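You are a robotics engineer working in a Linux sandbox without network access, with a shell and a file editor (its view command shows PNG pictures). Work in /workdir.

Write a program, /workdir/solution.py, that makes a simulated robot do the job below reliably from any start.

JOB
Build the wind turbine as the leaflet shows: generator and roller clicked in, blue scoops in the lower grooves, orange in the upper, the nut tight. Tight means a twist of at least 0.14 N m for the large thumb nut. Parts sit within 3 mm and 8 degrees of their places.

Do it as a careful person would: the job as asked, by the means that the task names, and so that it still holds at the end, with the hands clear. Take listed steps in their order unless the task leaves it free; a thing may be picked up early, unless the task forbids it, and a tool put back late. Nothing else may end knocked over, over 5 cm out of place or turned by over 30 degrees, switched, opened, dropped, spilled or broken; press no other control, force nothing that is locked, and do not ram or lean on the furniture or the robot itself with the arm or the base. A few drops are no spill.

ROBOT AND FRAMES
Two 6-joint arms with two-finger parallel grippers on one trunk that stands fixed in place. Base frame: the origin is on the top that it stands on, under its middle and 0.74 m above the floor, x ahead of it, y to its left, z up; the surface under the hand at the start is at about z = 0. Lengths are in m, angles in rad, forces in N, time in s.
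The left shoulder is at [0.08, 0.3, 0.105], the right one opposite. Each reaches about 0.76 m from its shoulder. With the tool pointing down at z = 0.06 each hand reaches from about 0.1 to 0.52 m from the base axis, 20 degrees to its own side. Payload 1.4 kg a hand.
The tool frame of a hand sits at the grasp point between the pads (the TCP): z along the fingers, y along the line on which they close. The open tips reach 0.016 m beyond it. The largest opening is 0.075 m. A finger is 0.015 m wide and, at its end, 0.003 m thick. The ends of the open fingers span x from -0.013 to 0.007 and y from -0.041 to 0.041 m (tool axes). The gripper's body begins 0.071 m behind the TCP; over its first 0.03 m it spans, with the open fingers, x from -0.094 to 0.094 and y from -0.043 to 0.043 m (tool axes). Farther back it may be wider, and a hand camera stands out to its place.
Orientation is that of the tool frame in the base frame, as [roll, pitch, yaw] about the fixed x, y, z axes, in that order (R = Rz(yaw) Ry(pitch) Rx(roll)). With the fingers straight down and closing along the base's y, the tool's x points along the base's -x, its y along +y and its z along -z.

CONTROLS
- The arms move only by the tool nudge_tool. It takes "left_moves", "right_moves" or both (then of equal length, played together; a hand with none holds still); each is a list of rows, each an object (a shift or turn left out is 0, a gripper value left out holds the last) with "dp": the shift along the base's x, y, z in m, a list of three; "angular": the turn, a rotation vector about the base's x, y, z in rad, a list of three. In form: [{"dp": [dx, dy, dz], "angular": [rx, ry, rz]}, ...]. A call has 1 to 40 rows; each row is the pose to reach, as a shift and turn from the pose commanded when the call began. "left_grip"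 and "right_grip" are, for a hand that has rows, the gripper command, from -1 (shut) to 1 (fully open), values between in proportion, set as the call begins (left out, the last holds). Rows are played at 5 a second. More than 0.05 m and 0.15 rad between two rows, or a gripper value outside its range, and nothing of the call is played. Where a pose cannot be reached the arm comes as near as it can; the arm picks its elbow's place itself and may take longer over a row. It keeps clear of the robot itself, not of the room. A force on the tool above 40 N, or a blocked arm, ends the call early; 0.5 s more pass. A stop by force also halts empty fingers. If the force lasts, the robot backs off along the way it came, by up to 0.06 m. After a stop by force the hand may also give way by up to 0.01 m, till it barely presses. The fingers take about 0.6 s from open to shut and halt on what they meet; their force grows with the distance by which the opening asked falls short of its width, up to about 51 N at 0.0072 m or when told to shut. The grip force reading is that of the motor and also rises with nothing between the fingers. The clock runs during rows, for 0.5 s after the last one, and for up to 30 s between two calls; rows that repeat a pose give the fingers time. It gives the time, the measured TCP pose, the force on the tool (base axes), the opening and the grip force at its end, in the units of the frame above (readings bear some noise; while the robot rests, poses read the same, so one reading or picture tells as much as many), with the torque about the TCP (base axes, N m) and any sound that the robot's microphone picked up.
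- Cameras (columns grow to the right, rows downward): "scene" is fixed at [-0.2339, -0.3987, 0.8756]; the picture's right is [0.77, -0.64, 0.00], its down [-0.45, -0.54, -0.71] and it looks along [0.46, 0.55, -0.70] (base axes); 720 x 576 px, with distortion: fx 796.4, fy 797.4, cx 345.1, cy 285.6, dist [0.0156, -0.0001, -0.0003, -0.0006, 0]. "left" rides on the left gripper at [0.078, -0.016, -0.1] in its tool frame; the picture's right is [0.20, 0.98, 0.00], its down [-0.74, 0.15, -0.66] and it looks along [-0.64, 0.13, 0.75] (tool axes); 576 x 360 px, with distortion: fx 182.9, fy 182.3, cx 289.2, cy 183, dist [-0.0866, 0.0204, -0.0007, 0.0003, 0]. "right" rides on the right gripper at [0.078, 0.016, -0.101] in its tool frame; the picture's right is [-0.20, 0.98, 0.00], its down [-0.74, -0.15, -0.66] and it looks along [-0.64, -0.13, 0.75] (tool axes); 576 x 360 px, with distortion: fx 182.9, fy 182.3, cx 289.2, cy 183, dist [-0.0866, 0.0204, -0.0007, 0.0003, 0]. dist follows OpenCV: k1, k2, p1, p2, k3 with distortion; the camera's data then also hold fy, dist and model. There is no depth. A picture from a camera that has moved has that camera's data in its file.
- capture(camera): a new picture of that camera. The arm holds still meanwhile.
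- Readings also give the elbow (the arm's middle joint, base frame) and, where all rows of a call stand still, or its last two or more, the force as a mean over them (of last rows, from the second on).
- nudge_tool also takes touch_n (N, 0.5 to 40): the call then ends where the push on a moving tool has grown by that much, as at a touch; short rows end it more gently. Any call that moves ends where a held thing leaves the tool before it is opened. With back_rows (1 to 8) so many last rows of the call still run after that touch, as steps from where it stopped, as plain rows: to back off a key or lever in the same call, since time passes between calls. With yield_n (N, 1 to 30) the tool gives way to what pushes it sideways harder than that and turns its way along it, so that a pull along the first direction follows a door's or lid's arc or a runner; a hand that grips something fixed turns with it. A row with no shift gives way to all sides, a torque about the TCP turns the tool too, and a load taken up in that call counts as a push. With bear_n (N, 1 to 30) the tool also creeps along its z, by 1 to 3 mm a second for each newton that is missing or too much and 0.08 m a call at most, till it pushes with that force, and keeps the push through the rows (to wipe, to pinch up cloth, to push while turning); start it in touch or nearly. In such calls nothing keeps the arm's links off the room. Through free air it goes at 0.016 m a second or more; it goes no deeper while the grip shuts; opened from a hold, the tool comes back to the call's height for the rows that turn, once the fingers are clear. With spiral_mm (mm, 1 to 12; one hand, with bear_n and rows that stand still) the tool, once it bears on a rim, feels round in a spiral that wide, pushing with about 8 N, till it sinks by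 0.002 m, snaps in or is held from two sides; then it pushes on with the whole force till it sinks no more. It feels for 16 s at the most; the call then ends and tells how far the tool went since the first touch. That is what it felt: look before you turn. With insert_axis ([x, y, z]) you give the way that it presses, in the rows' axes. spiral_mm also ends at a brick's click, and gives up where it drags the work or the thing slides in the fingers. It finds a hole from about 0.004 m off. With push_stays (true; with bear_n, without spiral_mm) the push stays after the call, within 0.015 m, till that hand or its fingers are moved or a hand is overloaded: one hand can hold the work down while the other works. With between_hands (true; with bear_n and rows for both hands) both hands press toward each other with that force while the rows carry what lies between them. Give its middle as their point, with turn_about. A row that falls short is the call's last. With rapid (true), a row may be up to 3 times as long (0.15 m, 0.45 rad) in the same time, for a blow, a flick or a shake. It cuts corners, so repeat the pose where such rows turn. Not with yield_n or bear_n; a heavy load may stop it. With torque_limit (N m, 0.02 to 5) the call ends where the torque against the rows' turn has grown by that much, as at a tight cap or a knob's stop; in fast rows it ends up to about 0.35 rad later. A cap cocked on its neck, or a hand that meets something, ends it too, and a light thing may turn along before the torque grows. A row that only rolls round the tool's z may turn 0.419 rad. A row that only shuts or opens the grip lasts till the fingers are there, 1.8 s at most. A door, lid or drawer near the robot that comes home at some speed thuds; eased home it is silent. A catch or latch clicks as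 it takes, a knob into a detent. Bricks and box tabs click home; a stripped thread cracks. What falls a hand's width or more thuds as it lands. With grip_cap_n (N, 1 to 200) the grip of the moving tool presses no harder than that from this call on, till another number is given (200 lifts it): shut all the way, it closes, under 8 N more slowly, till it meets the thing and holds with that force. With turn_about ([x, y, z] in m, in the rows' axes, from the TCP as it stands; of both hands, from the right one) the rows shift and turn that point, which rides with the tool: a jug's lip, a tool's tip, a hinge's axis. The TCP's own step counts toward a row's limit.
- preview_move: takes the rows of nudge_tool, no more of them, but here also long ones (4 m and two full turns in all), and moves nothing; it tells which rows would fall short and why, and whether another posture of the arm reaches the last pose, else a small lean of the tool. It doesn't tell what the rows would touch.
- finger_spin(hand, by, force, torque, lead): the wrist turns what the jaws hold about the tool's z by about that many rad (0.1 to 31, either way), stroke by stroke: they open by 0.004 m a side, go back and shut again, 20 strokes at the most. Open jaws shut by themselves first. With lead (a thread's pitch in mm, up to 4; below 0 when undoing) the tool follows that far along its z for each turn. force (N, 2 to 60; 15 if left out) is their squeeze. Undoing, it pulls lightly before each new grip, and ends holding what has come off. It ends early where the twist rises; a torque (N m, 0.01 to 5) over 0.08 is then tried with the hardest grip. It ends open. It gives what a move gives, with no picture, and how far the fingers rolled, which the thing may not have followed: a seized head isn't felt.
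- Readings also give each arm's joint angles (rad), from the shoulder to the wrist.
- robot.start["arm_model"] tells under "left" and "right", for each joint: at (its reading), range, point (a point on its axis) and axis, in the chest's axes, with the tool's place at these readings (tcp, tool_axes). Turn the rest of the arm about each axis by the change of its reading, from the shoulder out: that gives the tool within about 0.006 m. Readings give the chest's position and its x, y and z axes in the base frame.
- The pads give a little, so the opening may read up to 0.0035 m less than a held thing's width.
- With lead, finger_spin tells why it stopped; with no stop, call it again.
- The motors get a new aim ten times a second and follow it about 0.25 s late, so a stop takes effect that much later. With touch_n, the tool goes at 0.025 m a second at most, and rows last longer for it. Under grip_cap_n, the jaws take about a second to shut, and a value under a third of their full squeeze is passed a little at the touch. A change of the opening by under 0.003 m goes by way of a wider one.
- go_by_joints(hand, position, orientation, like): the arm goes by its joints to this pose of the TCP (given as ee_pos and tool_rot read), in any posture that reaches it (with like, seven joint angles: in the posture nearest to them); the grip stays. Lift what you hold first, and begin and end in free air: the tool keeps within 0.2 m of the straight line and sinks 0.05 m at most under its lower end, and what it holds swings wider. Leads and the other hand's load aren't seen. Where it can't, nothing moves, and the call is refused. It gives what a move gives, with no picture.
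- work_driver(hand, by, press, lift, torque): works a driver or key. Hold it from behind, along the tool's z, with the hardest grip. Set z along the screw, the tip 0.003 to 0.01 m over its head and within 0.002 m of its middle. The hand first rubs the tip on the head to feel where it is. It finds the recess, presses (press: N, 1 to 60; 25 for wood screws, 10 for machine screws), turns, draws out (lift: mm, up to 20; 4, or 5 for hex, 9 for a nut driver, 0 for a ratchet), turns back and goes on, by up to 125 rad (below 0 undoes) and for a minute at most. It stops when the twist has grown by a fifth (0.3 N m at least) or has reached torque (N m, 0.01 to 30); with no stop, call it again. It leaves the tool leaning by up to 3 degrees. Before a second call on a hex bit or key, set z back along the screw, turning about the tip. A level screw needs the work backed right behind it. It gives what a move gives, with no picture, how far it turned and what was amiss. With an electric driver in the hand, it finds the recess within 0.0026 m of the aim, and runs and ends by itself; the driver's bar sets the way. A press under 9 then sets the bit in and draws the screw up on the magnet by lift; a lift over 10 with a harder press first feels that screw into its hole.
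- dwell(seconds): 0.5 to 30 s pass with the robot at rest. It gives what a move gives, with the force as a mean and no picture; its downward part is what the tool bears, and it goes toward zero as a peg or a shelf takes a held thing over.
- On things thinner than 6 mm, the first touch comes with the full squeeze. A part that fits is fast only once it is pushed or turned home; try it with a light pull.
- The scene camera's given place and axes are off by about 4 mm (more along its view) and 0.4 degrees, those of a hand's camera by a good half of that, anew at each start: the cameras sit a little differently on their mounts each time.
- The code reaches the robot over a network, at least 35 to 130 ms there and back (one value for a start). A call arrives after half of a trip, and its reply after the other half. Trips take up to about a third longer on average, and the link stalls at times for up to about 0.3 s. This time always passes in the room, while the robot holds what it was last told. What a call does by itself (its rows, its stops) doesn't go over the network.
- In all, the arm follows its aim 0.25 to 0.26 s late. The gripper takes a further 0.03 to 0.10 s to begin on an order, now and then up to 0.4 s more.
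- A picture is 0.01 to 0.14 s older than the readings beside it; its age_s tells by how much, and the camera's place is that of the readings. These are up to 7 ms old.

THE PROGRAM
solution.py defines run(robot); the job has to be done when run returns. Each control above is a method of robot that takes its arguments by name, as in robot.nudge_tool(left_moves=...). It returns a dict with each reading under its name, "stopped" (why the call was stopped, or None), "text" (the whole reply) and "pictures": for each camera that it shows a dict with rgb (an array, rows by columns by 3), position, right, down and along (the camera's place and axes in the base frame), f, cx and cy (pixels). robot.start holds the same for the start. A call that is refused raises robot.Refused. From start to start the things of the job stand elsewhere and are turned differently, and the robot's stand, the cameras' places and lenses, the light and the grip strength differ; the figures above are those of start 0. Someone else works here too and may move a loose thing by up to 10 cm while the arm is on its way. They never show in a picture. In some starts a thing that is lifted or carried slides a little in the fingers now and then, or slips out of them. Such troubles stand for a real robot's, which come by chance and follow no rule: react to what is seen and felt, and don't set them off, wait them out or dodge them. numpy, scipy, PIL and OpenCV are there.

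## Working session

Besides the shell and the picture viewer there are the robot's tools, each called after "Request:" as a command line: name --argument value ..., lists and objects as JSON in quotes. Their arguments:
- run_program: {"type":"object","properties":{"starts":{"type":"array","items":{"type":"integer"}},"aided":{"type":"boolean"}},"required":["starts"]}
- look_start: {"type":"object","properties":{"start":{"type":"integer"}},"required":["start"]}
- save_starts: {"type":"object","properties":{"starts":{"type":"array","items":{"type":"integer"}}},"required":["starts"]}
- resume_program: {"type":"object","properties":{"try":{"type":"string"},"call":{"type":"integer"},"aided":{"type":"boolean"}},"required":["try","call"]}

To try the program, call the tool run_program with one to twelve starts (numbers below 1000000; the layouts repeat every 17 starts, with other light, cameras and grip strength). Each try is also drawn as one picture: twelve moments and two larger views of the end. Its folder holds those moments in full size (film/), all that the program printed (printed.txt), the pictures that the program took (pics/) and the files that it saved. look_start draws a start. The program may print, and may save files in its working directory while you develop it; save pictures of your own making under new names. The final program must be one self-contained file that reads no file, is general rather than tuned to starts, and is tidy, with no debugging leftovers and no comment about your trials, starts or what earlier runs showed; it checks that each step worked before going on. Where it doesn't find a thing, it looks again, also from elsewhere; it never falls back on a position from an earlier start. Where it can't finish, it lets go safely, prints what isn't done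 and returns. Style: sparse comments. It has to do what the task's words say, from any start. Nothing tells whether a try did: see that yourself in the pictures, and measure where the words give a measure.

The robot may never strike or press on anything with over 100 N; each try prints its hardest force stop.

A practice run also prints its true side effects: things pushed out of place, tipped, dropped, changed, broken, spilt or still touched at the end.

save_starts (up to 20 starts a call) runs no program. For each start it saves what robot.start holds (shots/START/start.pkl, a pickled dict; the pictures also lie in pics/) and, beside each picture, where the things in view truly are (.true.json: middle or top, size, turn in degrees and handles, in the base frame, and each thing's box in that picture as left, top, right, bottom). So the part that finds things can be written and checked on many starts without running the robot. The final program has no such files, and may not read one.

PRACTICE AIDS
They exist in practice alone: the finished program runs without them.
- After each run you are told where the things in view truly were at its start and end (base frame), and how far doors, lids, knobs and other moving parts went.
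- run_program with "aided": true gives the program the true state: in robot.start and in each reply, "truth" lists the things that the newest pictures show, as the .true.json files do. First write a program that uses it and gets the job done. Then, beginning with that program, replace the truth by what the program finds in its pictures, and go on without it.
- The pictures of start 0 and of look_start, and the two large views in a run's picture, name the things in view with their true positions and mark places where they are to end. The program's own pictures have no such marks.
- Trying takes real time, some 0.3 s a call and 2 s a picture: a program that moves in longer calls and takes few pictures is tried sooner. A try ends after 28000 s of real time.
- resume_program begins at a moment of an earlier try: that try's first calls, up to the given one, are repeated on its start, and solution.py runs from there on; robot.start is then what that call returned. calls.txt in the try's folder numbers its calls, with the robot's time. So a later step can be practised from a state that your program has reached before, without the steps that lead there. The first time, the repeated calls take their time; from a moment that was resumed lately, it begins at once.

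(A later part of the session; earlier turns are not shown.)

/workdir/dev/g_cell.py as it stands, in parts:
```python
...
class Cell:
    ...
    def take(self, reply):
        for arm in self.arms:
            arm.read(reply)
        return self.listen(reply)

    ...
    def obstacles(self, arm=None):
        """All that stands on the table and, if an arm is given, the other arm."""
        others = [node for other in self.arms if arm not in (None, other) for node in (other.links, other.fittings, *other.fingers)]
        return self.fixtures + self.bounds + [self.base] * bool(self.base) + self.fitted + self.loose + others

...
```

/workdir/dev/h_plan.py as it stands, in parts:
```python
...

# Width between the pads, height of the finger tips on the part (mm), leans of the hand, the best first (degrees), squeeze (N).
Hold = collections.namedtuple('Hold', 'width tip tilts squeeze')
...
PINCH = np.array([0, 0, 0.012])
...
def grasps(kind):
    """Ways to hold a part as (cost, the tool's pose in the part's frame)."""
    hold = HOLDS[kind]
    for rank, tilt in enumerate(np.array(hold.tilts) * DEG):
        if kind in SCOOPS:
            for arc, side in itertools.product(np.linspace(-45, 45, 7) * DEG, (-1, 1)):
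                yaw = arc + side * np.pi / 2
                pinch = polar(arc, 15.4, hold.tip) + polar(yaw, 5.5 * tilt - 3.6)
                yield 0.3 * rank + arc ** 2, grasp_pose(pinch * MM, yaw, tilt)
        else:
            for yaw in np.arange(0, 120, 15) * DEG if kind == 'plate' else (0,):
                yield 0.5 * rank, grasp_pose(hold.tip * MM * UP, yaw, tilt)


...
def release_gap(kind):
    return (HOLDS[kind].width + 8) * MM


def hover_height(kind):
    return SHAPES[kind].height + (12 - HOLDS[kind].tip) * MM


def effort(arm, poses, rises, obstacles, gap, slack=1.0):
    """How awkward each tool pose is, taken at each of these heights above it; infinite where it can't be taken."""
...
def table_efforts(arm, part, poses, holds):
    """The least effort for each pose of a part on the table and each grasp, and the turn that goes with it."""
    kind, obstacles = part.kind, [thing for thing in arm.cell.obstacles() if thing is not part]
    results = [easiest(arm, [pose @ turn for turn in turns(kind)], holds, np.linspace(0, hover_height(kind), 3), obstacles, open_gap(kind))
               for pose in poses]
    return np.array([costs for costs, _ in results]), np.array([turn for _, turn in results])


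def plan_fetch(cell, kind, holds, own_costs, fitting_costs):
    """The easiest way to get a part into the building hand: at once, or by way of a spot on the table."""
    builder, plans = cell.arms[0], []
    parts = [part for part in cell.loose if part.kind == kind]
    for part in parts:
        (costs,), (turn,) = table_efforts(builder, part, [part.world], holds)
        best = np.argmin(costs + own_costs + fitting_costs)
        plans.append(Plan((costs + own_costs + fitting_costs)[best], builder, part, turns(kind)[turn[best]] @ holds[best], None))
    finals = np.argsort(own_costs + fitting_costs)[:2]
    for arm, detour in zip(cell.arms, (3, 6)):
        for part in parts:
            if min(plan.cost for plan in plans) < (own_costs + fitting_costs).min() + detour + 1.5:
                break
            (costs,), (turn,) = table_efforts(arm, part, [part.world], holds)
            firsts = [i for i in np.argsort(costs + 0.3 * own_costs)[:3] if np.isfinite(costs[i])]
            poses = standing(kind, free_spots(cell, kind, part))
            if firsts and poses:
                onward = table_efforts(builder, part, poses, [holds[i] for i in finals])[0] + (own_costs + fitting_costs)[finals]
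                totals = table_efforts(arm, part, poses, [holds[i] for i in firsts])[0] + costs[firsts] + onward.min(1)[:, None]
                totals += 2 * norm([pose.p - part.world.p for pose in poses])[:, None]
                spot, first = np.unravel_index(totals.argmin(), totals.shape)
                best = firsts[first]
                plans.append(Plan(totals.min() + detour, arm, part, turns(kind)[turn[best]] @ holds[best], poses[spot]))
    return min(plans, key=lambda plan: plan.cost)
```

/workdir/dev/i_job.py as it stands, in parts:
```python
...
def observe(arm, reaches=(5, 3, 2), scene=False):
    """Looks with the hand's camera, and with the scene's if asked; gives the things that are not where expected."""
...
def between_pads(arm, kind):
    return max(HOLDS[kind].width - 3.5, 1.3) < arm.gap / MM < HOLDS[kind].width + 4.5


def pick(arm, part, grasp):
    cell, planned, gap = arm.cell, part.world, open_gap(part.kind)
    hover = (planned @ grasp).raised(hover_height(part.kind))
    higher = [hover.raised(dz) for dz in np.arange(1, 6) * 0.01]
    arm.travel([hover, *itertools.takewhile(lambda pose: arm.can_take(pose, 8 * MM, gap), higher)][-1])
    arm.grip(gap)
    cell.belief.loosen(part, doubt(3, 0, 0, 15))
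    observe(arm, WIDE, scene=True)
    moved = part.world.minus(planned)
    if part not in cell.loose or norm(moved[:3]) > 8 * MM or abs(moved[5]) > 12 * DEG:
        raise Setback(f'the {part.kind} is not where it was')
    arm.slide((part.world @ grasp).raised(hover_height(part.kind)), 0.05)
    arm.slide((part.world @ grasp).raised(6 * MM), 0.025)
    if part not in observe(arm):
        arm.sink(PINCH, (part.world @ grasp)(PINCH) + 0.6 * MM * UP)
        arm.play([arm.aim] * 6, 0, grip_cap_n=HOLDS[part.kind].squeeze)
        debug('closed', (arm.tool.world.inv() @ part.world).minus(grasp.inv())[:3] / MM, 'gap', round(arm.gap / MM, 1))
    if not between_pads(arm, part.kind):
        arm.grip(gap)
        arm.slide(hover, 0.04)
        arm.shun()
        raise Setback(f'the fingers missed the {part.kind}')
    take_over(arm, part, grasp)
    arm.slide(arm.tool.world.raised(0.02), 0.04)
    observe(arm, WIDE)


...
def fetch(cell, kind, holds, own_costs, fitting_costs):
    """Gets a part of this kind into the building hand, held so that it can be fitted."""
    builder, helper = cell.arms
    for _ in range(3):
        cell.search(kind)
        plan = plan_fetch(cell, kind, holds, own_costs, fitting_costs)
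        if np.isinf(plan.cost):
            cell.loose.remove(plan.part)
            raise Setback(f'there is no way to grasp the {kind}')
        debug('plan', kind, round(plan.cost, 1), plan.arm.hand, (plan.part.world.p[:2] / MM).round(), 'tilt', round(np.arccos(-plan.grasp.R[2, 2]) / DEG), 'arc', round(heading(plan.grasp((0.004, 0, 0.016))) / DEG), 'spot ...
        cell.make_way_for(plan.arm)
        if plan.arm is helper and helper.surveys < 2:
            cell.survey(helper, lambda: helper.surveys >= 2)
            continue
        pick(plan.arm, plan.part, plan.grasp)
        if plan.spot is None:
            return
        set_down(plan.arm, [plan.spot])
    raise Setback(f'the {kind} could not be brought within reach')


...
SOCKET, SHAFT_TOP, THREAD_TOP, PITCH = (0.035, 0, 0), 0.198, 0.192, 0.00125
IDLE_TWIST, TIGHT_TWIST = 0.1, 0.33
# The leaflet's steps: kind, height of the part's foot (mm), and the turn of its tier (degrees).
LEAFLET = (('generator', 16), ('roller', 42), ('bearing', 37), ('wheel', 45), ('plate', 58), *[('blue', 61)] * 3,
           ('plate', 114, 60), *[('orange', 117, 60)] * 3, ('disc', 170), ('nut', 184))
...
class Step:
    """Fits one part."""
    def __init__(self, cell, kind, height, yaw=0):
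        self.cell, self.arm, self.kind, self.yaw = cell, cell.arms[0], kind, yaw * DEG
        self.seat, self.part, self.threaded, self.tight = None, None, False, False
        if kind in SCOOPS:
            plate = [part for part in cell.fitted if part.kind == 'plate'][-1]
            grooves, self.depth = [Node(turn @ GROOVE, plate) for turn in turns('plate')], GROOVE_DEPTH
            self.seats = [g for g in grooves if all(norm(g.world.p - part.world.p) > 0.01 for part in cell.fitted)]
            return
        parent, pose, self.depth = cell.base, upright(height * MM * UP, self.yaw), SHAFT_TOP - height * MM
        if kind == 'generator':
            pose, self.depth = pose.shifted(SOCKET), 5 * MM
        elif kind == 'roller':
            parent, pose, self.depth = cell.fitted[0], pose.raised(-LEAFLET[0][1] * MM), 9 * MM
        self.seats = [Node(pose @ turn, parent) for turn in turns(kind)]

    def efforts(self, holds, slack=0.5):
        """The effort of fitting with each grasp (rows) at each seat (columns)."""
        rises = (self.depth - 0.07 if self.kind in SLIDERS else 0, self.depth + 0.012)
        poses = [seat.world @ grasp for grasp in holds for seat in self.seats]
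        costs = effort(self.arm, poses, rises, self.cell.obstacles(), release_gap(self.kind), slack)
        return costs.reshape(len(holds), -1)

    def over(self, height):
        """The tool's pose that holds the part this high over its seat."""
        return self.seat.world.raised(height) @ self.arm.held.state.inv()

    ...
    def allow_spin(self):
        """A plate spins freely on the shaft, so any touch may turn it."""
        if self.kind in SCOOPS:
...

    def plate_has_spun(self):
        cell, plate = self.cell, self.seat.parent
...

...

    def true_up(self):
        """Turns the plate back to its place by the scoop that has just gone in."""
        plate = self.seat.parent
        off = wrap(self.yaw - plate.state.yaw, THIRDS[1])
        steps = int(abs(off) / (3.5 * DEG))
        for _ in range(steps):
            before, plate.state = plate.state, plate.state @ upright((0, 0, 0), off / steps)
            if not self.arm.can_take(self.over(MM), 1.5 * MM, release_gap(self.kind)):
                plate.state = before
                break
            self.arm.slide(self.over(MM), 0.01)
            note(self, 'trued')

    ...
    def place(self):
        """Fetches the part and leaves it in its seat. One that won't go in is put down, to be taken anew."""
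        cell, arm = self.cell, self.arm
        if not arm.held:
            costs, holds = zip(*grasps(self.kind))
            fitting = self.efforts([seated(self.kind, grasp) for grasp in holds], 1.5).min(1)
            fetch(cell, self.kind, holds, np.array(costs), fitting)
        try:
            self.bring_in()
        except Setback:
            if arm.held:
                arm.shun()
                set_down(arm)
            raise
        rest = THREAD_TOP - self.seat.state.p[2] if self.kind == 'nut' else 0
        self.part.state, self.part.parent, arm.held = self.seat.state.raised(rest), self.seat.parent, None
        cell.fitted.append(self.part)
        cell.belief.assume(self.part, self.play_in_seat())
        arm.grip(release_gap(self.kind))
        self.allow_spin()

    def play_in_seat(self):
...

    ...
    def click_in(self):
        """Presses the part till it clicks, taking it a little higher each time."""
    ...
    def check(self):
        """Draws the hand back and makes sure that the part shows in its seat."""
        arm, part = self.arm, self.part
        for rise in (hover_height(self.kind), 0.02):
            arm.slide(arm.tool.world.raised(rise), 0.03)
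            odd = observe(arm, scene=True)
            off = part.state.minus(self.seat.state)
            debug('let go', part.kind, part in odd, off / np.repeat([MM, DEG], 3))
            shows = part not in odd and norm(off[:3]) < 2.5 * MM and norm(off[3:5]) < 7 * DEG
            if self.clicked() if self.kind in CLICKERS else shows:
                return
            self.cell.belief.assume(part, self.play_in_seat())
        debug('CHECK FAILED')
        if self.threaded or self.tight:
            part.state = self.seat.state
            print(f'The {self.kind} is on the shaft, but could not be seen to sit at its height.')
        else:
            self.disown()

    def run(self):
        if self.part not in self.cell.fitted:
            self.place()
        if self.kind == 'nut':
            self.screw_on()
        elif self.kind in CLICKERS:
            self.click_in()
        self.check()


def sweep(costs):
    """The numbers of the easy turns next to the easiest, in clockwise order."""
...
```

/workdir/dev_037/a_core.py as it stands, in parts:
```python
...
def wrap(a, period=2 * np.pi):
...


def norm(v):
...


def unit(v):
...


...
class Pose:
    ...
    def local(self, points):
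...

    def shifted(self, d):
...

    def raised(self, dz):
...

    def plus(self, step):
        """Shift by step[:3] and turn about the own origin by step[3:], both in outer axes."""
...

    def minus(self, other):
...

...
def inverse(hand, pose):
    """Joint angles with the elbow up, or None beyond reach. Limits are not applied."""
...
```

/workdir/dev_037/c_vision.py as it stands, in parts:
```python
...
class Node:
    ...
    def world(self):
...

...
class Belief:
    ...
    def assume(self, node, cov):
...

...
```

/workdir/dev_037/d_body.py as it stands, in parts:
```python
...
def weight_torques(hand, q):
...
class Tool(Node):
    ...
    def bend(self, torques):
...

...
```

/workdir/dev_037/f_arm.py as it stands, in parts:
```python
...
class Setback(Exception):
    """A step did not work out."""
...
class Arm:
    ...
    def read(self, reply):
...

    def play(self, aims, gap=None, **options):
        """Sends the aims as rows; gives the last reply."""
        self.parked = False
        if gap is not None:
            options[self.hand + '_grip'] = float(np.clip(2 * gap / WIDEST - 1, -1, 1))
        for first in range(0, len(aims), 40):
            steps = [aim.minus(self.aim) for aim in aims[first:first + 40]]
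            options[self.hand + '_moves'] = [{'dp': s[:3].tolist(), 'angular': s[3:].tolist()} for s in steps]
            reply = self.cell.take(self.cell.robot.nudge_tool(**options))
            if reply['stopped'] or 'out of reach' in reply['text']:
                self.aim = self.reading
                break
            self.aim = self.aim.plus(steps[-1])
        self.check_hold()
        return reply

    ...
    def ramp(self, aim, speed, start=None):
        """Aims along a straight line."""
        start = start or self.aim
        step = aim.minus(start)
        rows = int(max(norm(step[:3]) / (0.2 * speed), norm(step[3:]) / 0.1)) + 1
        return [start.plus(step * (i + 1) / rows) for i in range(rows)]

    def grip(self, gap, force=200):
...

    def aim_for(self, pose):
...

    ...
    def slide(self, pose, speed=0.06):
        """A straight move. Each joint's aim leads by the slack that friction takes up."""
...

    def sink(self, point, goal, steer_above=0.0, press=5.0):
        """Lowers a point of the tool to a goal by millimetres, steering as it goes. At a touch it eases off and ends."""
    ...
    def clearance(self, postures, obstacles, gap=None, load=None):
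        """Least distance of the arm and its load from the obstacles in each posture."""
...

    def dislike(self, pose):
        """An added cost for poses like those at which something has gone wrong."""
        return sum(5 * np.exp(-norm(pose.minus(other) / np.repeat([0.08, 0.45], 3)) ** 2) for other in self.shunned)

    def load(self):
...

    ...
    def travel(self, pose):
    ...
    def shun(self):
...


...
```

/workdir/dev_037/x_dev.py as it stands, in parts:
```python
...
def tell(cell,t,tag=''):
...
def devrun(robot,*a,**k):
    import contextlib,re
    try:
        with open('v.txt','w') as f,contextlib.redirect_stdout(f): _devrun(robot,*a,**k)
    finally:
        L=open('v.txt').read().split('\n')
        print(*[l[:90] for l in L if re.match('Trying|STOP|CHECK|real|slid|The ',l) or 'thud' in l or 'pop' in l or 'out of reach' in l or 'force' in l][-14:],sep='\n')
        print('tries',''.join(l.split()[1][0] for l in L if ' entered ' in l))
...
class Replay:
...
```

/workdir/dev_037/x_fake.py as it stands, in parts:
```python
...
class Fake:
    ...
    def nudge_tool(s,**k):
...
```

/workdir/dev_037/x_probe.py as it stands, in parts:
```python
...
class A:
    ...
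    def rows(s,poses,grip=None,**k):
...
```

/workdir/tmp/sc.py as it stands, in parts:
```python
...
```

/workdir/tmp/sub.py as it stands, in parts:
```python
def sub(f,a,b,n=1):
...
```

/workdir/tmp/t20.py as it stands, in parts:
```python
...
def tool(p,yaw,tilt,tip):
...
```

```bash
cd /workdir && sed -n '/plan disc/,/disc lined/p' runs/037_start2/v.txt | cut -c1-200; echo == 22; grep -B5 -A4 "stopped short" runs/037_start22/v.txt | cut -c1-200; echo == 33;  grep -B5 -A6 "missed the wheel" runs/037_start33/v.txt | cut -c1-200; echo == 26; sed -n '/plan roller/,/roller lined/p' runs/037_start26/v.txt | cut -c1-200; echo == 13; sed -n '/plan gen/,/done gen/p' runs/037_start13/v.txt | cut -c1-160; echo == 10; sed -n '/plan rol/,/done rol/p' runs/037_start10/v.txt | cut -c1-160
```

```text
plan disc 2.6 left [150. 512.] tilt 22 arc 156 spot None
  [559 t662.1] look (0, 0) 0.4s ODD disc(-84.4 2.7 0)
  [559] found disc [236. 509.] (1.7 -0 0)
Trying again: the fingers missed the disc.
plan disc 2.6 left [236. 509.] tilt 22 arc 108 spot None
   sink 1.5 0.4 2.2 2.9 1.8
closed [-0.41 -0.21 -0.63] gap 18.7
[581] disc lined off -1.5 -0.1 34.2 | err -0.5 -0 0.2 | foot 203 tilt 1 (0.4) | F 4.5 0.4 3.9
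== 22
  [5] found roller [499. -80.] (0.3 -3 -0.1)
  [5] found bearing [409. -63.] (0 -2.9 0)
  [7] found nut [ 367. -217.] (-1.2 -3.2 -0.5)
SAVED s0 at call 16 t28.2
plan generator 2.3 left [257.  32.] tilt 0 arc -108 spot None
Trying again: the left arm stopped short.
plan generator 2.5 left [257.  32.] tilt 0 arc 144 spot None
   sink 2.5 3.5 1.9 2.0 2.5
closed [-0.01  0.65 -0.82] gap 27.0
[37] generator lined off 0.1 -0.7 10.7 | err 0.1 -0.6 0.2 | foot 26 tilt 1 (0.4) | F -2.8 2.1 0.4
== 33
[233] done bearing est -0 0 37.3 lean -0 0 | err -0 0 0.3 | z 37 45 yaw -120.0 tilt 0
SAVED s3 at call 233 t253.5
plan wheel 1.1 left [437. 744.] tilt 45 arc 144 spot None
  [240 t268.8] look (76, 146) 1.0s ODD wheel(15.2 -71.3 -0.5) nut(-1.8 -0.6 -0.5)
  [240] found wheel [420. 816.] (-2 0.7 -0.5)
Trying again: the fingers missed the wheel.
plan wheel 1.8 left [420. 816.] tilt 45 arc 168 spot None
   sink -0.4 2.3
closed [1.35 0.74 1.37] gap 54.8
[259] wheel lined off -0.1 -1.6 158.1 | err 0.9 -0.5 -0.4 | foot 203 tilt 0 (0.4) | F 2.2 4 3.9
   sink 2.8 3.3 2.9 3.7 3.9 3.1 3.4 3.5 3.1 3.5 4.5 3.7 3.3 3.4 2.7 2.7
[275] wheel entered off -0.3 0.1 143 | err -0.3 1.1 -0.5 | foot 188 tilt 0 (0.2) | F 3.7 1.9 2.7
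== 26
plan roller 6.9 left [ 450. -219.] tilt 50 arc 48 spot None
  [67] found orange [ 430. -152.] (1.4 -1.6 0 -1.4)
  [70 t119.8] look (100, 147) 1.0s ODD roller(2.5 -2.9 -0.1)
Trying again: the fingers missed the roller.
  [76] found roller [ 450. -219.] (2.7 -3.3 -0.1)
plan roller 10.4 right [ 450. -219.] tilt 10 arc -60 spot [ 254. -117.    0.]
  [81] found blue [ 375. -168.] (3.8 -2.8 -0 -0.7)
plan roller 8.2 left [ 450. -220.] tilt 50 arc 12 spot None
  [89 t162.0] look (1033, 1186) 1.2s ODD roller(-44.4 54.4 -0.1)
  [89] found roller [ 496. -279.] (2.1 -4.7 -0.1)
Trying again: the roller is not where it was.
plan roller 11.0 right [ 496. -279.] tilt 20 arc -84 spot [290. -98.   0.]
   sink 2.1 3.3 3.2 1.7 4.1 3.0
closed [ 0.03  0.32 -0.75] gap 12.1
   sink 2.4 3.2 3.5 1.8 2.6 6.1
plan roller 2.6 left [290. -98.] tilt 10 arc 180 spot None
  [128 t225.4] look (524, 678) 0.7s ODD generator(3.3 -1.9 0.1)
   sink 0.3 1.4 -0.2 1.3 -0.2 3.0
closed [ 0.81 -0.27 -0.24] gap 12.2
  [137 t234.5] look (520, 655) 1.9s ODD generator(3.3 -1.9 0.1) roller(1.9 -1 -1.1 tilt 1/0.4)
  [140 t238.7] look (1605, 1771) 0.9s ODD roller(3.3 -1.1 -1.4 tilt 1/0.9)
  [142 t241.0] look (953, 1091) 2.1s ODD roller(3 -1 -1 tilt 1/0.4)
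[142] roller lined off 0.6 0 15.4 | err -0.5 0.4 -1 | foot 59 tilt 1 (0.4) | F 5.3 -4.7 1.8
== 13
plan generator 1.9 left [228. 136.] tilt 0 arc -132 spot None
   sink 2.8 2.9 1.8 1.3
closed [-0.2  -0.18  0.16] gap 26.6
[35] generator lined off 0.7 1.4 11.5 | err -0.3 -0.7 0 | foot 27 tilt 1 (0.1) | F 0.2 -0.4 1.9
   sink 1.6 2.2 -0.1 1.4 3.0 8.3
[42] generator entered off 0.5 0 6.2 | err -0.4 -1.1 0.7 | foot 22 tilt 1 (0.3) | F -2.6 2.6 4.5
[45] generator lined off 0.9 -0.5 11.8 | err -0.1 -0.4 0.3 | foot 27 tilt 1 (0.3) | F 2 -0.9 -1.8
   sink 0.0 -0.9 -0.8 -1.0 0.5 -0.8 -0.7 0.2 1.5 5.9
[56] generator entered off 1 -0.7 6.2 | err -0.9 0.4 -0.3 | foot 22 tilt 1 (0.4) | F 4.3 -3.2 2.6
[59] generator lined off -2.4 1.9 10.8 | err -0.3 0 0.3 | foot 26 tilt 1 (0.3) | F 7.5 -2.7 -0.8
   sink -2.4 -1.6 -1.1 1.0 0.9 0.8 0.7 3.9 8.6
[69] generator entered off -0.4 0.9 5.4 | err -0.5 0 -0.1 | foot 21 tilt 1 (0.7) | F -4.6 3.1 1.3
[72] generator lined off 1.2 0.4 12.6 | err 0.2 -0.6 0.1 | foot 28 tilt 2 (0.1) | F -6 3.7 -2.8
   sink -0.8 0.5 0.5 2.4 -2.8 -1.3 -1.0 -0.8 1.8 5.8
[83] generator entered off 0.5 0.9 6.5 | err -1.2 -0.2 -0 | foot 21 tilt 2 (0.8) | F 6.8 -3.4 5.5
[86] generator lined off -0.8 -0.1 10.8 | err 0.2 0.1 0.3 | foot 26 tilt 2 (0.5) | F 7.4 -2.8 -0.1
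  [100 t117.5] heard: snap
   sink 0.6 -0.2 -1.0 0.5 0.9 1.0 0.3 0.4 1.3 2.9 3.0 1.2 4.4 3.3 5.6 9.3
[103] generator entered off 1.1 -1.7 -0.5 | err 0.9 -0.5 -1 | foot 16 tilt 1 (1.1) | F -6.6 4.2 1.3
  [107 t123.4] look (1418, 1573) 1.2s ODD disc(6.8 7 0)
let go generator False [ 0.17 -0.16  0.25  0.09  0.09  0.  ]
[107] done generator est -0.1 -35.2 16.3 lean -0.1 -0.1 | err -0.2 -0.2 -0.2 | z 16 51 yaw 174.0 tilt 0
== 10
plan roller 7.1 left [451. -93.] tilt 50 arc 108 spot None
   sink 2.3 2.2 2.2 -1.7
closed [ 2.71  1.   -0.61] gap 12.0
[73] roller lined off -0.6 0.1 14 | err -2.6 -2.3 -2.5 | foot 59 tilt 0 (0.2) | F 1.7 0.5 2.3
   sink 3.2 2.5 3.1 1.4 2.6 2.6 2.8 2.7 2.9 4.1 6.4 5.0 7.6
[87] roller entered off 2.3 1.1 5.4 | err -1.8 -0.3 -3.1 | foot 51 tilt 1 (1.0) | F -1.1 -4.3 3.7
[90] roller lined off 1 0.1 15.8 | err -2 -2.4 -2.7 | foot 61 tilt 1 (0.3) | F -0.3 -0.8 -2.8
   sink -2.0 1.1 0.9 0.7 3.0 2.2 1.9 2.3 2.3 1.1 2.0 2.4 2.2 2.3 4.2 6.8
[107] roller entered off 2.2 0.8 5.3 | err -2.9 -1.7 -3.2 | foot 51 tilt 1 (0.3) | F -2.1 0.5 -0.4
[110] roller lined off -0.1 0 16.7 | err -2.1 -2.4 -2.9 | foot 62 tilt 1 (0.1) | F 1.2 -0.2 -3.3
   sink -2.4 1.0 0.5 2.2 0.9 1.4 1.9 1.5 2.2 2.5 1.9 2.4 2.5 2.2 3.0 3.2 5.2 6.4 7.4
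[130] roller entered off -0.2 -0.2 4.2 | err -1.2 -0.7 -3.3 | foot 50 tilt 1 (0.8) | F -3.4 1.3 1.8
[140] roller pressed off 0 0 0 | err -1 -0.4 -0.5 | foot 41 tilt 15 (0.2) | F -11.7 -1.6 18.6
Trying again: the roller is not in its seat.
plan roller 4.5 left [291.  86.] tilt 0 arc -156 spot None
   sink 0.1 1.2 2.7 2.9
closed [-0.15 -0.02  0.65] gap 12.2
[167] roller lined off -1.1 1.8 15.7 | err -0.2 0.3 0.2 | foot 58 tilt 1 (0.5) | F 1.6 -1.1 1.7
  [183 t222.9] heard: snap
   sink -1.1 -1.3 2.4 1.1 1.5 1.7 1.2 2.4 1.5 2.0 2.2 0.9 2.0 1.7 3.2 2.4
[183] roller entered off -0.5 0.1 -0.6 | err -0.6 -0.5 -0.1 | foot 42 tilt 0 (0.4) | F -0.6 -0.8 2.4
let go roller False [ 0.02  0.   -0.17 -0.    0.02 -0.  ]
[187] done roller est -0.1 -35.5 42.4 lean -0.1 -0.3 | err -0.1 -0.5 0.3 | z 42 54 yaw -60.0 tilt 0
```

```bash
cd /workdir && grep -B6 -A12 "row 1 steps" runs/037_start2/v.txt | cut -c1-200; python3 tmp/sc.py roller,generator 036 037 | cut -c1-80; python3 - <<'E'
import pickle,numpy as np
f=open('runs/037_start22/log.pkl','rb')
while f.peek(1):
    n,name,k,r=pickle.load(f)
    if 14<=n<=20 and name!='capture': print(n,name,len(k.get('left_moves',[])),r['time'],r['left_ee_pos'],r['left_tool_rot'],r['left_joint angles'],r['stopped'],r['text'][:100] ,np.round(k['left_moves'][-1]['dp'],3),np.round(k['left_moves'][-1]['angular'],3))
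E
```

```text
plan nut 1.8 left [393.  88.] tilt 25 arc 60 spot None
   sink 2.9 3.4 2.8 2.9
closed [-0.62 -0.26 -0.6 ] gap 29.0
[627] nut lined off -1.5 -0.1 19.9 | err -0.6 -0 0.4 | foot 204 tilt 0 (0.2) | F 3.6 0.6 3.1
   sink -1.0 -0.4 3.2 3.5 5.0 3.3 4.7 1.0 4.3 3.1 4.0 4.2 3.3 7.4 9.1
[643] nut entered off 0.1 -0 8.1 | err 0 0 -0.3 | foot 192 tilt 0 (0.4) | F -4.2 0.9 -0.7
Trying again: row 1 steps farther than a row can; nothing moved.
slid nut 1.9 10.8 [ 2.37 -0.27  6.22  0.48 -1.42 -0.23]
  [648 t759.6] stopped in row 4 (left hand): the held thing left the tool; the commanded pose is now the measured one
[652] nut stroke off -0 -0 8.1 | err -0.1 -0 -0.4 | foot 192 tilt 0 (0.1) | F -3.7 3.1 -4.6
[673] nut stroke off -0 -0 6.6 | err -0.1 -0 0.1 | foot 191 tilt 0 (0.1) | F -3.4 3.4 -5
[694] nut stroke off -0.1 -0.1 4.8 | err -0.1 -0.1 0.3 | foot 189 tilt 0 (0.1) | F -4.7 3.2 -4.7
[715] nut stroke off -0.1 -0.1 3.2 | err -0.1 -0.1 -0.3 | foot 187 tilt 0 (0.1) | F -4 3.1 -4.4
[736] nut stroke off -0.1 -0.1 1.6 | err -0.1 -0.1 0.1 | foot 186 tilt 0 (0.2) | F 2.5 -1 2.1
  [746 t1034.7] stopped in row 10 (left hand): the torque grew by the amount asked; the commanded pose is now the measured one
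[749] nut stroke off -0.1 -0.2 0.6 | err -0.1 -0.2 0.2 | foot 185 tilt 0 (0.1) | F -3.4 2.6 -4.2
twist 0.3 0.095
twist 0.3 0.095
twist 0.31 0.095
036_13 35 gen -90 t 0 a -132 g 26.6 e -0.1 0.2 0.7 T 1  
037_13 35 gen -90 t 0 a -132 g 26.6 e -0.3 -0.7 0 T 1 XXXX 
036_9 64 gen -90 t 0 a -120 g 26.9 e -0.4 -0.6 0.2 T 1  
037_26 44 gen -90 t 0 a -120 g 26.8 e -0.1 -0.2 -0 T 0  
036_14 101 gen -90 t 0 a -96 g 27.0 e -0.2 -0.2 -0.2 T 1  
037_21 42 gen -90 t 0 a -96 g 26.6 e -0.8 0.3 0.3 T 1  
037_31 35 gen -90 t 0 a -96 g 26.7 e -0.9 0.6 0.6 T 0  
037_2 35 gen -90 t 0 a -72 g 26.6 e 0.3 -0.3 -0.9 T 1 X 
036_8 36 gen -90 t 0 a -48 g 26.6 e 0 0.1 0.1 T 1  
037_8 36 gen -90 t 0 a -48 g 26.6 e -0.4 -0.5 -0.1 T 0  
036_15 35 gen -90 t 0 a -36 g 26.4 e 0.3 -0.4 0.7 T 0  
036_7 34 gen -90 t 0 a -24 g 26.9 e 0.2 -0.3 0.5 T 1 X 
037_15 52 gen -90 t 0 a -24 g 26.7 e 0.4 -0.3 0.3 T 1  
036_16 35 gen -90 t 0 a -12 g 26.5 e 0.5 -0.2 -0 T 0  
037_33 35 gen -90 t 0 a -12 g 26.4 e -0.5 0.7 0.6 T 1  
036_3 71 gen -90 t 0 a 84 g 26.7 e -0.3 -0.4 0.1 T 0  
037_3 78 gen -90 t 0 a 84 g 26.7 e -0.1 -0.6 0.5 T 1 X 
036_10 61 gen -90 t 0 a 120 g 26.8 e 0.2 0.2 -0.3 T 0  
037_10 35 gen -90 t 0 a 120 g 26.8 e 0.3 -0.4 0.2 T 0  
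036_1 35 gen -90 t 0 a 132 g 26.4 e 0.1 0.3 0.2 T 0  
036_12 38 gen -90 t 0 a 144 g 26.7 e -0.4 -0.2 -0.1 T 0  
037_22 37 gen -90 t 0 a 144 g 27.0 e 0.1 -0.6 0.2 T 1  
036_11 35 gen -90 t 0 a 168 g 26.9 e 0.1 -0.1 0.7 T 1  
037_0 34 gen -90 t 50 a 24 g 26.6 e 0.6 1.8 1.1 T 0 X 
037_10 73 rol  t 50 a 108 g 12.0 e -2.6 -2.3 -2.5 T 0 XX 
037_10 167 rol -90 t 0 a -156 g 12.2 e -0.2 0.3 0.2 T 1  
037_21 81 rol -90 t 0 a -108 g 12.2 e -0.3 -0.6 0.1 T 0  
036_7 88 rol -90 t 0 a -36 g 12.3 e 0.1 0.1 -0.1 T 0  
036_8 73 rol -90 t 0 a -24 g 12.2 e -0.2 0.2 0.5 T 0  
037_8 74 rol -90 t 0 a -24 g 12.2 e 0.1 -0.5 0.1 T 1  
036_3 105 rol -90 t 10 a -168 g 12.2 e -0.2 0.3 -0.4 T 0  
037_3 126 rol -90 t 10 a -168 g 12.0 e 0.5 -0 -0.3 T 0  
036_10 120 rol -90 t 10 a -156 g 12.7 e 0 0.6 0.2 T 0  
037_0 88 rol -90 t 10 a -156 g 12.8 e -0.3 0.1 -0.3 T 0  
036_1 70 rol -90 t 10 a -132 g 12.9 e 0.2 -0 -1.8 T 0  
036_11 73 rol -90 t 10 a -132 g 11.9 e -0.1 0.4 -0.7 T 0  
036_16 71 rol -90 t 10 a -120 g 12.0 e 0.2 0.6 -0.6 T 0  
037_2 87 rol -90 t 10 a -120 g 12.6 e 0.5 -0.8 -0.5 T 0  
037_33 71 rol -90 t 10 a -120 g 12.0 e -0.6 0.9 -0.1 T 0  
036_13 72 rol -90 t 10 a -96 g 12.8 e 0.2 -0.1 -1 T 0  
036_14 137 rol -90 t 10 a -96 g 12.2 e 0 0 -0.5 T 0  
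036_15 71 rol -90 t 10 a -96 g 12.2 e -0.3 -0.4 -1.3 T 0  
037_13 130 rol -90 t 10 a -96 g 12.8 e 0.4 0.8 0.3 T 0  
037_15 90 rol -90 t 10 a -96 g 12.2 e -0.8 2 -0.8 T 0  
037_31 73 rol -90 t 10 a -96 g 12.2 e -0.2 -0 -0.5 T 0  
036_12 105 rol -90 t 10 a 120 g 12.0 e -0.2 -0.6 0.8 T 0  
036_9 136 rol -90 t 10 a 168 g 12.8 e 0.4 -0.3 -1.5 T 1  
037_26 142 rol -90 t 10 a 180 g 12.2 e -0.5 0.4 -1 T 1  
037_22 73 rol -90 t 50 a 84 g 12.9 e 0.3 -0.3 -0.3 T 1  
14 nudge_tool 17 28.2 [0.2553, 0.2881, 0.1524] [-3.131, 0.103, -2.979] [0.028, -0.215, 0.0, 1.895, 1.358, 1.581, 0.188] None time: 28.2
left_ee_pos: [0.2553, 0.2881, 0.1524]
left_tool_rot: [-3.131, 0.103, -2.979]
left_contact [0.136 0.174 0.003] [-0.042  0.018  1.677]
17 nudge_tool 24 35.7 [0.2377, 0.0463, 0.1307] [3.12, -0.087, 2.869] [0.864, 0.36, 0.0, 1.395, 1.471, 1.539, 0.59] None time: 35.7
left_ee_pos: [0.2377, 0.0463, 0.1307]
left_tool_rot: [3.12, -0.087, 2.869]
left_contact_f [ 0.006 -0.248 -0.037] [ 0.024  0.116 -0.471]
18 nudge_tool 36 43.9 [0.257, 0.0385, 0.1147] [-3.115, 0.012, 0.963] [1.037, 0.293, 0.0, 1.527, 1.34, 1.55, -1.141] None time: 43.9
left_ee_pos: [0.257, 0.0385, 0.1147]
left_tool_rot: [-3.115, 0.012, 0.963]
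left_contact_f [-0.002 -0.    -0.   ] [-0.039  0.004 -1.888]
19 nudge_tool 3 45.3 [0.2572, 0.0383, 0.1147] [-3.115, 0.012, 0.961] [1.037, 0.293, 0.0, 1.527, 1.34, 1.55, -1.143] None time: 45.3
left_ee_pos: [0.2572, 0.0383, 0.1147]
left_tool_rot: [-3.115, 0.012, 0.961]
left_contact_ [0. 0. 0.] [0. 0. 0.]
```

```bash
cd /workdir && python3 - <<'E'
import pickle,numpy as np
f=open('runs/037_start22/log.pkl','rb')
while f.peek(1):
    n,name,k,r=pickle.load(f)
    if n==17:
        print(r['text'][:400]);print(np.array([m['dp']+m['angular'] for m in k['left_moves']]).round(3))
E
cd tmp/f; cat > ../t46.py <<'E'
import sys;sys.path.insert(0,'/workdir/tmp')
from t32 import *
r=Replay('037_start22');cell=load(r,'037_start22/state_s0');arm=cell.arms[0];a0=arm.aim
for m in r.by[17][2]['left_moves'][10:]:
    q=inverse('left',a0.plus(np.r_[m['dp'],m['angular']]));q=q+arm.tool.bend(weight_torques('left',q));print(round(arm.clearance([q],[cell.base])[0]*1e3),round(arm.clearance([q],cell.obstacles(arm))[0]*1e3),end=' | ')
cell.take(r.by[17][3]);print(arm.clearance([arm.tool.angles],[cell.base])*1e3,arm.tool.world.local(cell.base.world((0,0,.198)))*1e3)
E
python3 ../t46.py
```

```text
time: 35.7
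left_ee_pos: [0.2377, 0.0463, 0.1307]
left_tool_rot: [3.12, -0.087, 2.869]
left_contact_force: [-17.0, -9.4, 23.8]
left_mean force: [-19.13, -5.69, 20.68]
left_wrist_torque: [1.19, -3.49, -0.27]
left_finger_gap: 0.0741
left_grip_force: 0.0
left_joint angles: [0.864, 0.36, 0.0, 1.395, 1.471, 1.539, 0.59]
left_elbow: [0.1331, 0.2141, 0.3521]
right_ee_pos: [0.147, -0.5316, 0.2016]
right_to
[[ 0.     0.003 -0.001  0.011 -0.004 -0.007]
 [ 0.006 -0.018  0.009  0.011 -0.003 -0.007]
 [ 0.01  -0.045  0.021  0.011 -0.004 -0.007]
 [ 0.011 -0.065  0.029  0.011 -0.005 -0.007]
 [ 0.01  -0.086  0.025  0.007  0.01  -0.066]
 [ 0.005 -0.114  0.02   0.004  0.029 -0.142]
 [-0.002 -0.136  0.016  0.004  0.046 -0.204]
 [-0.009 -0.153  0.012  0.005  0.058 -0.251]
 [-0.018 -0.171  0.008  0.008  0.072 -0.303]
 [-0.032 -0.193  0.002  0.013  0.089 -0.367]
 [-0.047 -0.212 -0.003  0.019  0.104 -0.425]
 [-0.06  -0.226 -0.007  0.025  0.116 -0.471]
 [-0.046 -0.232 -0.013  0.025  0.116 -0.471]
 [-0.036 -0.236 -0.017  0.025  0.116 -0.471]
 [-0.029 -0.239 -0.02   0.025  0.116 -0.471]
 [-0.024 -0.24  -0.023  0.025  0.116 -0.471]
 [-0.019 -0.242 -0.025  0.025  0.116 -0.471]
 [-0.014 -0.243 -0.027  0.025  0.116 -0.471]
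 [-0.009 -0.245 -0.03   0.025  0.116 -0.471]
 [-0.004 -0.246 -0.032  0.025  0.116 -0.471]
 [ 0.001 -0.247 -0.035  0.024  0.116 -0.471]
 [ 0.006 -0.248 -0.037  0.024  0.116 -0.471]
 [ 0.006 -0.248 -0.037  0.024  0.116 -0.471]
 [ 0.006 -0.248 -0.037  0.024  0.116 -0.471]]
38 38 | 43 43 | 29 29 | 19 19 | 13 13 | 9 9 | 5 5 | 3 3 | 1 1 | 1 1 | 3 3 | 1 1 | 1 1 | 1 1 | [-1.1] [-90.5  62.3 -75.1]
```

```bash
cd /workdir && cp stub.py solution.py && PYTHONPATH=tmp python3 - <<'E'
from sub import sub
import re
s=open('dev/h_plan.py').read()
a=s.index('# Width between the pads');b=s.index('PINCH = ')
s=s[:a]+'''# Width between the pads and height of the finger tips on the part (mm); squeeze (N); leans of the hand (degrees),
# the best first; and leans that are good enough to move the part on the table.
Hold = collections.namedtuple('Hold', 'width tip squeeze tilts spare_tilts')
HOLDS = {
    'generator': Hold(28, 12, 40, (0, 10, 20), (35, 50)),
    'roller': Hold(14, 2, 40, (10, 0, 20), (35, 50)),
    'bearing': Hold(22, 1, 25, (45, 40, 35), (25, 10, 0)),
    'wheel': Hold(56, 1.5, 25, (45, 40, 35), (25, 10, 0)),
    'plate': Hold(18, 43, 40, (37, 42, 20), (0, 55)),
    'blue': Hold(2, 42, 30, (30, 7, 40, 20, 0), ()),
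    'orange': Hold(2, 42, 30, (30, 40, 20, 10, 0), ()),
    'disc': Hold(18, 4, 40, (22, 30, 38), (10, 0)),
    'nut': Hold(30, 2.5, 25, (25, 32, 40), (10, 0)),
}
'''+s[b:]
open('dev/h_plan.py','w').write(s)
sub('h_plan',"""enumerate(np.array(hold.tilts) * DEG):
""","""enumerate(np.array(hold.tilts + hold.spare_tilts) * DEG):
""")
sub('h_plan',"yield 0.5 * rank, grasp_pose","yield 0.5 * rank + 7 * (rank >= len(hold.tilts)), grasp_pose")
sub('h_plan',"""                totals = table_efforts(arm, part, poses, [holds[i] for i in firsts])[0] + costs[firsts] + onward.min(1)[:, None]
                totals += 2 * norm([pose.p - part.world.p for pose in poses])[:, None]
""","""                totals = table_efforts(arm, part, poses, [holds[i] for i in firsts])[0] + costs[firsts]
                totals += (onward.min(1) + 2 * norm([pose.p - part.world.p for pose in poses]))[:, None]
""")
sub('h_plan',"np.argsort(costs + 0.3 * own_costs)","np.argsort(costs + 0.3 * np.minimum(own_costs, 2))")

sub('f_arm','''    def play(self, aims, gap=None, **options):
        """Sends the aims as rows; gives the last reply."""
        self.parked = False
''','''    def rows(self, aims):
        steps = [aim.minus(self.aim) for aim in aims]
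        return {self.hand + '_moves': [{'dp': step[:3].tolist(), 'angular': step[3:].tolist()} for step in steps]}

    def play(self, aims, gap=None, **options):
        """Sends the aims as rows; gives the last reply."""
        aims = [row for start, aim in zip([self.aim, *aims], aims) for row in self.ramp(aim, 0.24, start)]
        self.parked = False
''')
sub('f_arm','''            steps = [aim.minus(self.aim) for aim in aims[first:first + 40]]
            options[self.hand + '_moves'] = [{'dp': s[:3].tolist(), 'angular': s[3:].tolist()} for s in steps]
            reply = self.cell.take(self.cell.robot.nudge_tool(**options))
''','''            batch = aims[first:first + 40]
            reply = self.cell.take(self.cell.robot.nudge_tool(**self.rows(batch), **options))
''')
sub('f_arm',"self.aim = self.aim.plus(steps[-1])","self.aim = batch[-1]")
sub('f_arm',"norm(step[3:]) / 0.1)) + 1","norm(step[3:]) / 0.14)) + 1")
sub('f_arm','''    def dislike(self, pose):
        """An added cost for poses like those at which something has gone wrong."""
        return sum(5 * np.exp(-norm(pose.minus(other) / np.repeat([0.08, 0.45], 3)) ** 2) for other in self.shunned)
''','''    def would_go(self, pose):
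        """Whether the robot, which keeps well clear of itself, would go straight to this pose."""
        return 'fall short' not in self.cell.robot.preview_move(**self.rows([self.aim_for(pose)]))['text']

    def dislike(self, pose):
        """An added cost for poses like those at which something has gone wrong."""
        widths = (0.05, 0.05, 0.2, 0.45, 0.45, 0.45)
        return sum(5 * np.exp(-norm(pose.minus(other) / widths) ** 2) for other in self.shunned)
''')

sub('i_job','''    higher = [hover''','''    if arm.gap > max(gap, 0.044):
        arm.grip(max(gap, 0.04))
    higher = [hover''')
sub('i_job','''    arm.slide((part.world @ grasp).raised(hover_height(part.kind)), 0.05)
    arm.slide((part.world @ grasp).raised(6 * MM), 0.025)
    if part not in observe(arm):
''','''    if not arm.would_go((part.world @ grasp).shifted(-4 * MM * unit(part.world.p))):
        arm.shun()
        raise Setback(f'the {part.kind} is too near the robot for this grasp')
    arm.slide((part.world @ grasp).raised(hover_height(part.kind)), 0.05)
    arm.slide((part.world @ grasp).raised(6 * MM), 0.025)
    if part not in observe(arm):
''')
sub('i_job','''        pick(plan.arm, plan.part, plan.grasp)
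''','''        try:
            pick(plan.arm, plan.part, plan.grasp)
        except cell.robot.Refused:
            plan.arm.shun()
            raise
''')
sub('i_job',"self.seat, self.part, self.threaded, self.tight = None, None, False, False","self.seat, self.part, self.grasp, self.threaded, self.tight = None, None, None, False, False")
sub('i_job','''        costs = effort(self.arm, poses, rises, self.cell.obstacles(), release_gap(self.kind), slack)
        return costs.reshape(len(holds), -1)
''','''        obstacles = [thing for thing in self.cell.obstacles() if thing is not self.part]
        return effort(self.arm, poses, rises, obstacles, release_gap(self.kind), slack).reshape(len(holds), -1)
''')
sub('i_job',"return self.seat.world.raised(height) @ self.arm.held.state.inv()","return self.seat.world.raised(height) @ (self.arm.held.state.inv() if self.arm.held else self.grasp)")
sub('i_job','''    def true_up(self):
        """Turns the plate back to its place by the scoop that has just gone in."""
        plate = self.seat.parent
        off = wrap(self.yaw - plate.state.yaw, THIRDS[1])
        steps = int(abs(off) / (3.5 * DEG))
''','''    def misturn(self):
        return wrap(self.yaw - self.seat.parent.state.yaw, THIRDS[1])

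    def true_up(self):
        """Turns the plate back to its place by the scoop that stands in it."""
        plate, off = self.seat.parent, self.misturn()
        steps = int(abs(off) / PLATE_PLAY)
''')
sub('i_job',"IDLE_TWIST, TIGHT_TWIST = 0.1, 0.33\n","IDLE_TWIST, TIGHT_TWIST, PLATE_PLAY = 0.1, 0.33, 3.3 * DEG\n")
sub('i_job','''        cell.belief.assume(self.part, self.play_in_seat())
        arm.grip(release_gap(self.kind))
        self.allow_spin()
''','''        self.let_go()

    def let_go(self):
        """Opens the fingers; round a scoop they ease first, or it springs back and kicks the plate round."""
        if self.kind in SCOOPS:
            self.arm.grip(0, 2)
        self.arm.grip(release_gap(self.kind))
        self.cell.belief.assume(self.part, self.play_in_seat())
        self.allow_spin()
''')
sub('i_job','''            arm.slide(arm.tool.world.raised(rise), 0.03)
            odd = observe''','''            arm.slide(arm.tool.world.raised(rise), 0.03)
            if self.kind in SCOOPS:
                self.plate_has_spun()
            odd = observe''')
sub('i_job','''    def run(self):
        if self.part not in''','''    def square_tier(self):
        """Takes a tier's last scoop again for as long as its plate stands askew."""
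        arm, (costs, holds) = self.arm, zip(*grasps(self.kind))
        for _ in range(3):
            efforts = self.efforts(holds)[:, 0] + costs
            debug('askew', self.misturn() / DEG, efforts.min())
            if abs(self.misturn()) < PLATE_PLAY or np.isinf(efforts.min()):
                break
            self.grasp = holds[efforts.argmin()]
            arm.travel(self.over(0.02))
            observe(arm)
            arm.slide(self.over(0.015), 0.02)
            arm.sink(PINCH, self.over(MM)(PINCH))
            arm.grip(0, 10)
            if between_pads(arm, self.kind):
                self.true_up()
            self.let_go()
            self.check()
            arm.shun()
        if abs(self.misturn()) > 2 * PLATE_PLAY:
            print(f'The plate with the {self.kind} scoops is left turned by {abs(self.misturn()) / DEG:.0f} degrees.')

    def run(self):
        if self.part not in''')
sub('i_job','''            self.click_in()
        self.check()
''','''            self.click_in()
        self.check()
        if self.kind in SCOOPS and len(self.seats) == 1:
            self.square_tier()
''')
sub('x_dev',"re.match('Trying|STOP|CHECK|real|slid|The ',l)","re.match('Trying|STOP|CHECK|real|slid|The |askew -?([4-9]|[0-9][0-9]|3.[3-9])',l)")
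E
grep -B8 -A6 slipped runs/037_start31/v.txt runs/037_start15/v.txt -h | cut -c1-170; python3 tmp/tr.py 037_start31 wheel 142 149;  python3 tmp/tr.py 037_start15 gen 25 36; grep "SAVED s11" runs/037_start26/v.txt; cat > solution.py <<'E'
import sys
sys.path.insert(0, '/workdir/dev')
from x_dev import *
def run(robot):
    cell=load(robot,'037_start26/state_s12');part=cell.fitted.pop();st=Step(cell,*LEAFLET[11]);cell.fitted.append(part)
    st.part,st.seat=part,st.seats[0]
    st.square_tier();tell(cell,part)
E
```

```text
[128] bearing lowered off 1 -0.2 61.8 | err 0.9 -0.2 -0.2 | foot 99 tilt 1 (0.3) | F 0.5 -1.6 3.4
let go bearing False [ 0.14  0.02  0.06 -0.07  0.07 -0.  ]
[132] done bearing est 0 -0.1 37.1 lean 0.1 -0.1 | err 0 -0.1 0.1 | z 37 45 yaw -42.0 tilt 0
SAVED s3 at call 132 t179.8
plan wheel 1.6 left [240. 244.] tilt 45 arc 36 spot None
   sink 2.9 2.8 2.3
closed [ 1.06 -0.7   0.91] gap 55.1
  [146 t203.0] heard: thud | stopped in row 13 (left hand): the held thing left the tool; the commanded pose is now the measured one
Trying again: the wheel slipped out of the fingers.
  [148] found wheel [272. 240.] (0.3 -0.5 -0.5)
plan wheel 1.5 left [272. 240.] tilt 45 arc 48 spot None
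   sink 3.6 3.2 3.2 1.4
closed [ 0.46 -1.13 -0.49] gap 54.8
  [162 t220.6] look (459, 563) 0.9s ODD generator(-0.2 -1 0.2) plate(-0.2 -1.3 0 -0.1)
  [165] found plate [421. 117.] (0 -1.5 0 -0.2)
--
  [5] found roller [371.  -4.] (-0.3 6.7 -0.1)
  [5] found bearing [298. 143.] (-1.7 5.7 0)
  [9] found disc [174. 470.] (-3 5.2 0)
  [9] found plate [394. 551.] (-2.6 6.1 0 0.3)
SAVED s0 at call 16 t39.5
plan generator 2.3 left [158. 338.] tilt 0 arc -36 spot None
   sink 2.3 2.0 0.6 2.4 1.4
closed [0.1  0.42 0.22] gap 26.7
Trying again: the generator slipped out of the fingers.
  [32] found generator [160. 343.] (-3 4.6 -0.5)
plan generator 2.2 left [160. 343.] tilt 0 arc -24 spot None
   sink 3.4 2.3 2.7 2.2 1.4
closed [-0.6  -0.19  0.14] gap 26.7
[52] generator lined off -0.8 0.7 11.8 | err 0.4 -0.3 0.3 | foot 27 tilt 1 (0.2) | F 0.3 -1.3 1.9
  [64 t104.5] heard: snap
142 go 236.3 248.9 10.0 F 0.4 -0.4 2.3 71.3 | wheel 239 244 7 y17 t0
143 nu 237.4 249.4 10.3 F 2.5 1.3 1.4 55.1 | wheel 240 245 8 y17 t1
144 nu 237.6 249.4 30.6 F 0.4 -0.5 -3.8 55.1 | wheel 241 245 28 y17 t1
146 nu 288.8 187.3 243.8 F -1.4 1.5 -2.8 30.0
149 nu 263.3 245.4 78.7 F 1.2 -1.4 3.2 0.0
25 go 162.2 337.4 31.8 F 1.5 0.3 2.0 43.9 | rator 161 334 18 y-68 t0
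26 go 162.6 337.9 31.3 F -0.5 -2.0 0.6 43.9 | rator 161 334 18 y-68 t0
27 go 162.4 337.2 30.1 F 0.5 0.4 2.4 43.9 | rator 161 334 18 y-68 t0
28 go 162.9 337.4 28.7 F 0.3 -0.5 1.4 43.9 | rator 161 334 18 y-68 t0
29 nu 163.0 337.4 28.6 F 0.9 1.8 0.3 26.7 | rator 161 335 18 y-68 t0
30 nu 162.6 337.4 49.1 F -1.0 -1.0 -0.1 1.3 | rator 163 337 18 y-70 t0
33 nu 165.1 340.8 112.7 F 0.4 -1.0 -4.2 1.7 | rator 164 341 81 y-60 t0
34 nu 164.9 341.1 113.1 F 0.6 -0.8 -1.9 44.6
SAVED s11 at call 679 t838.6
```

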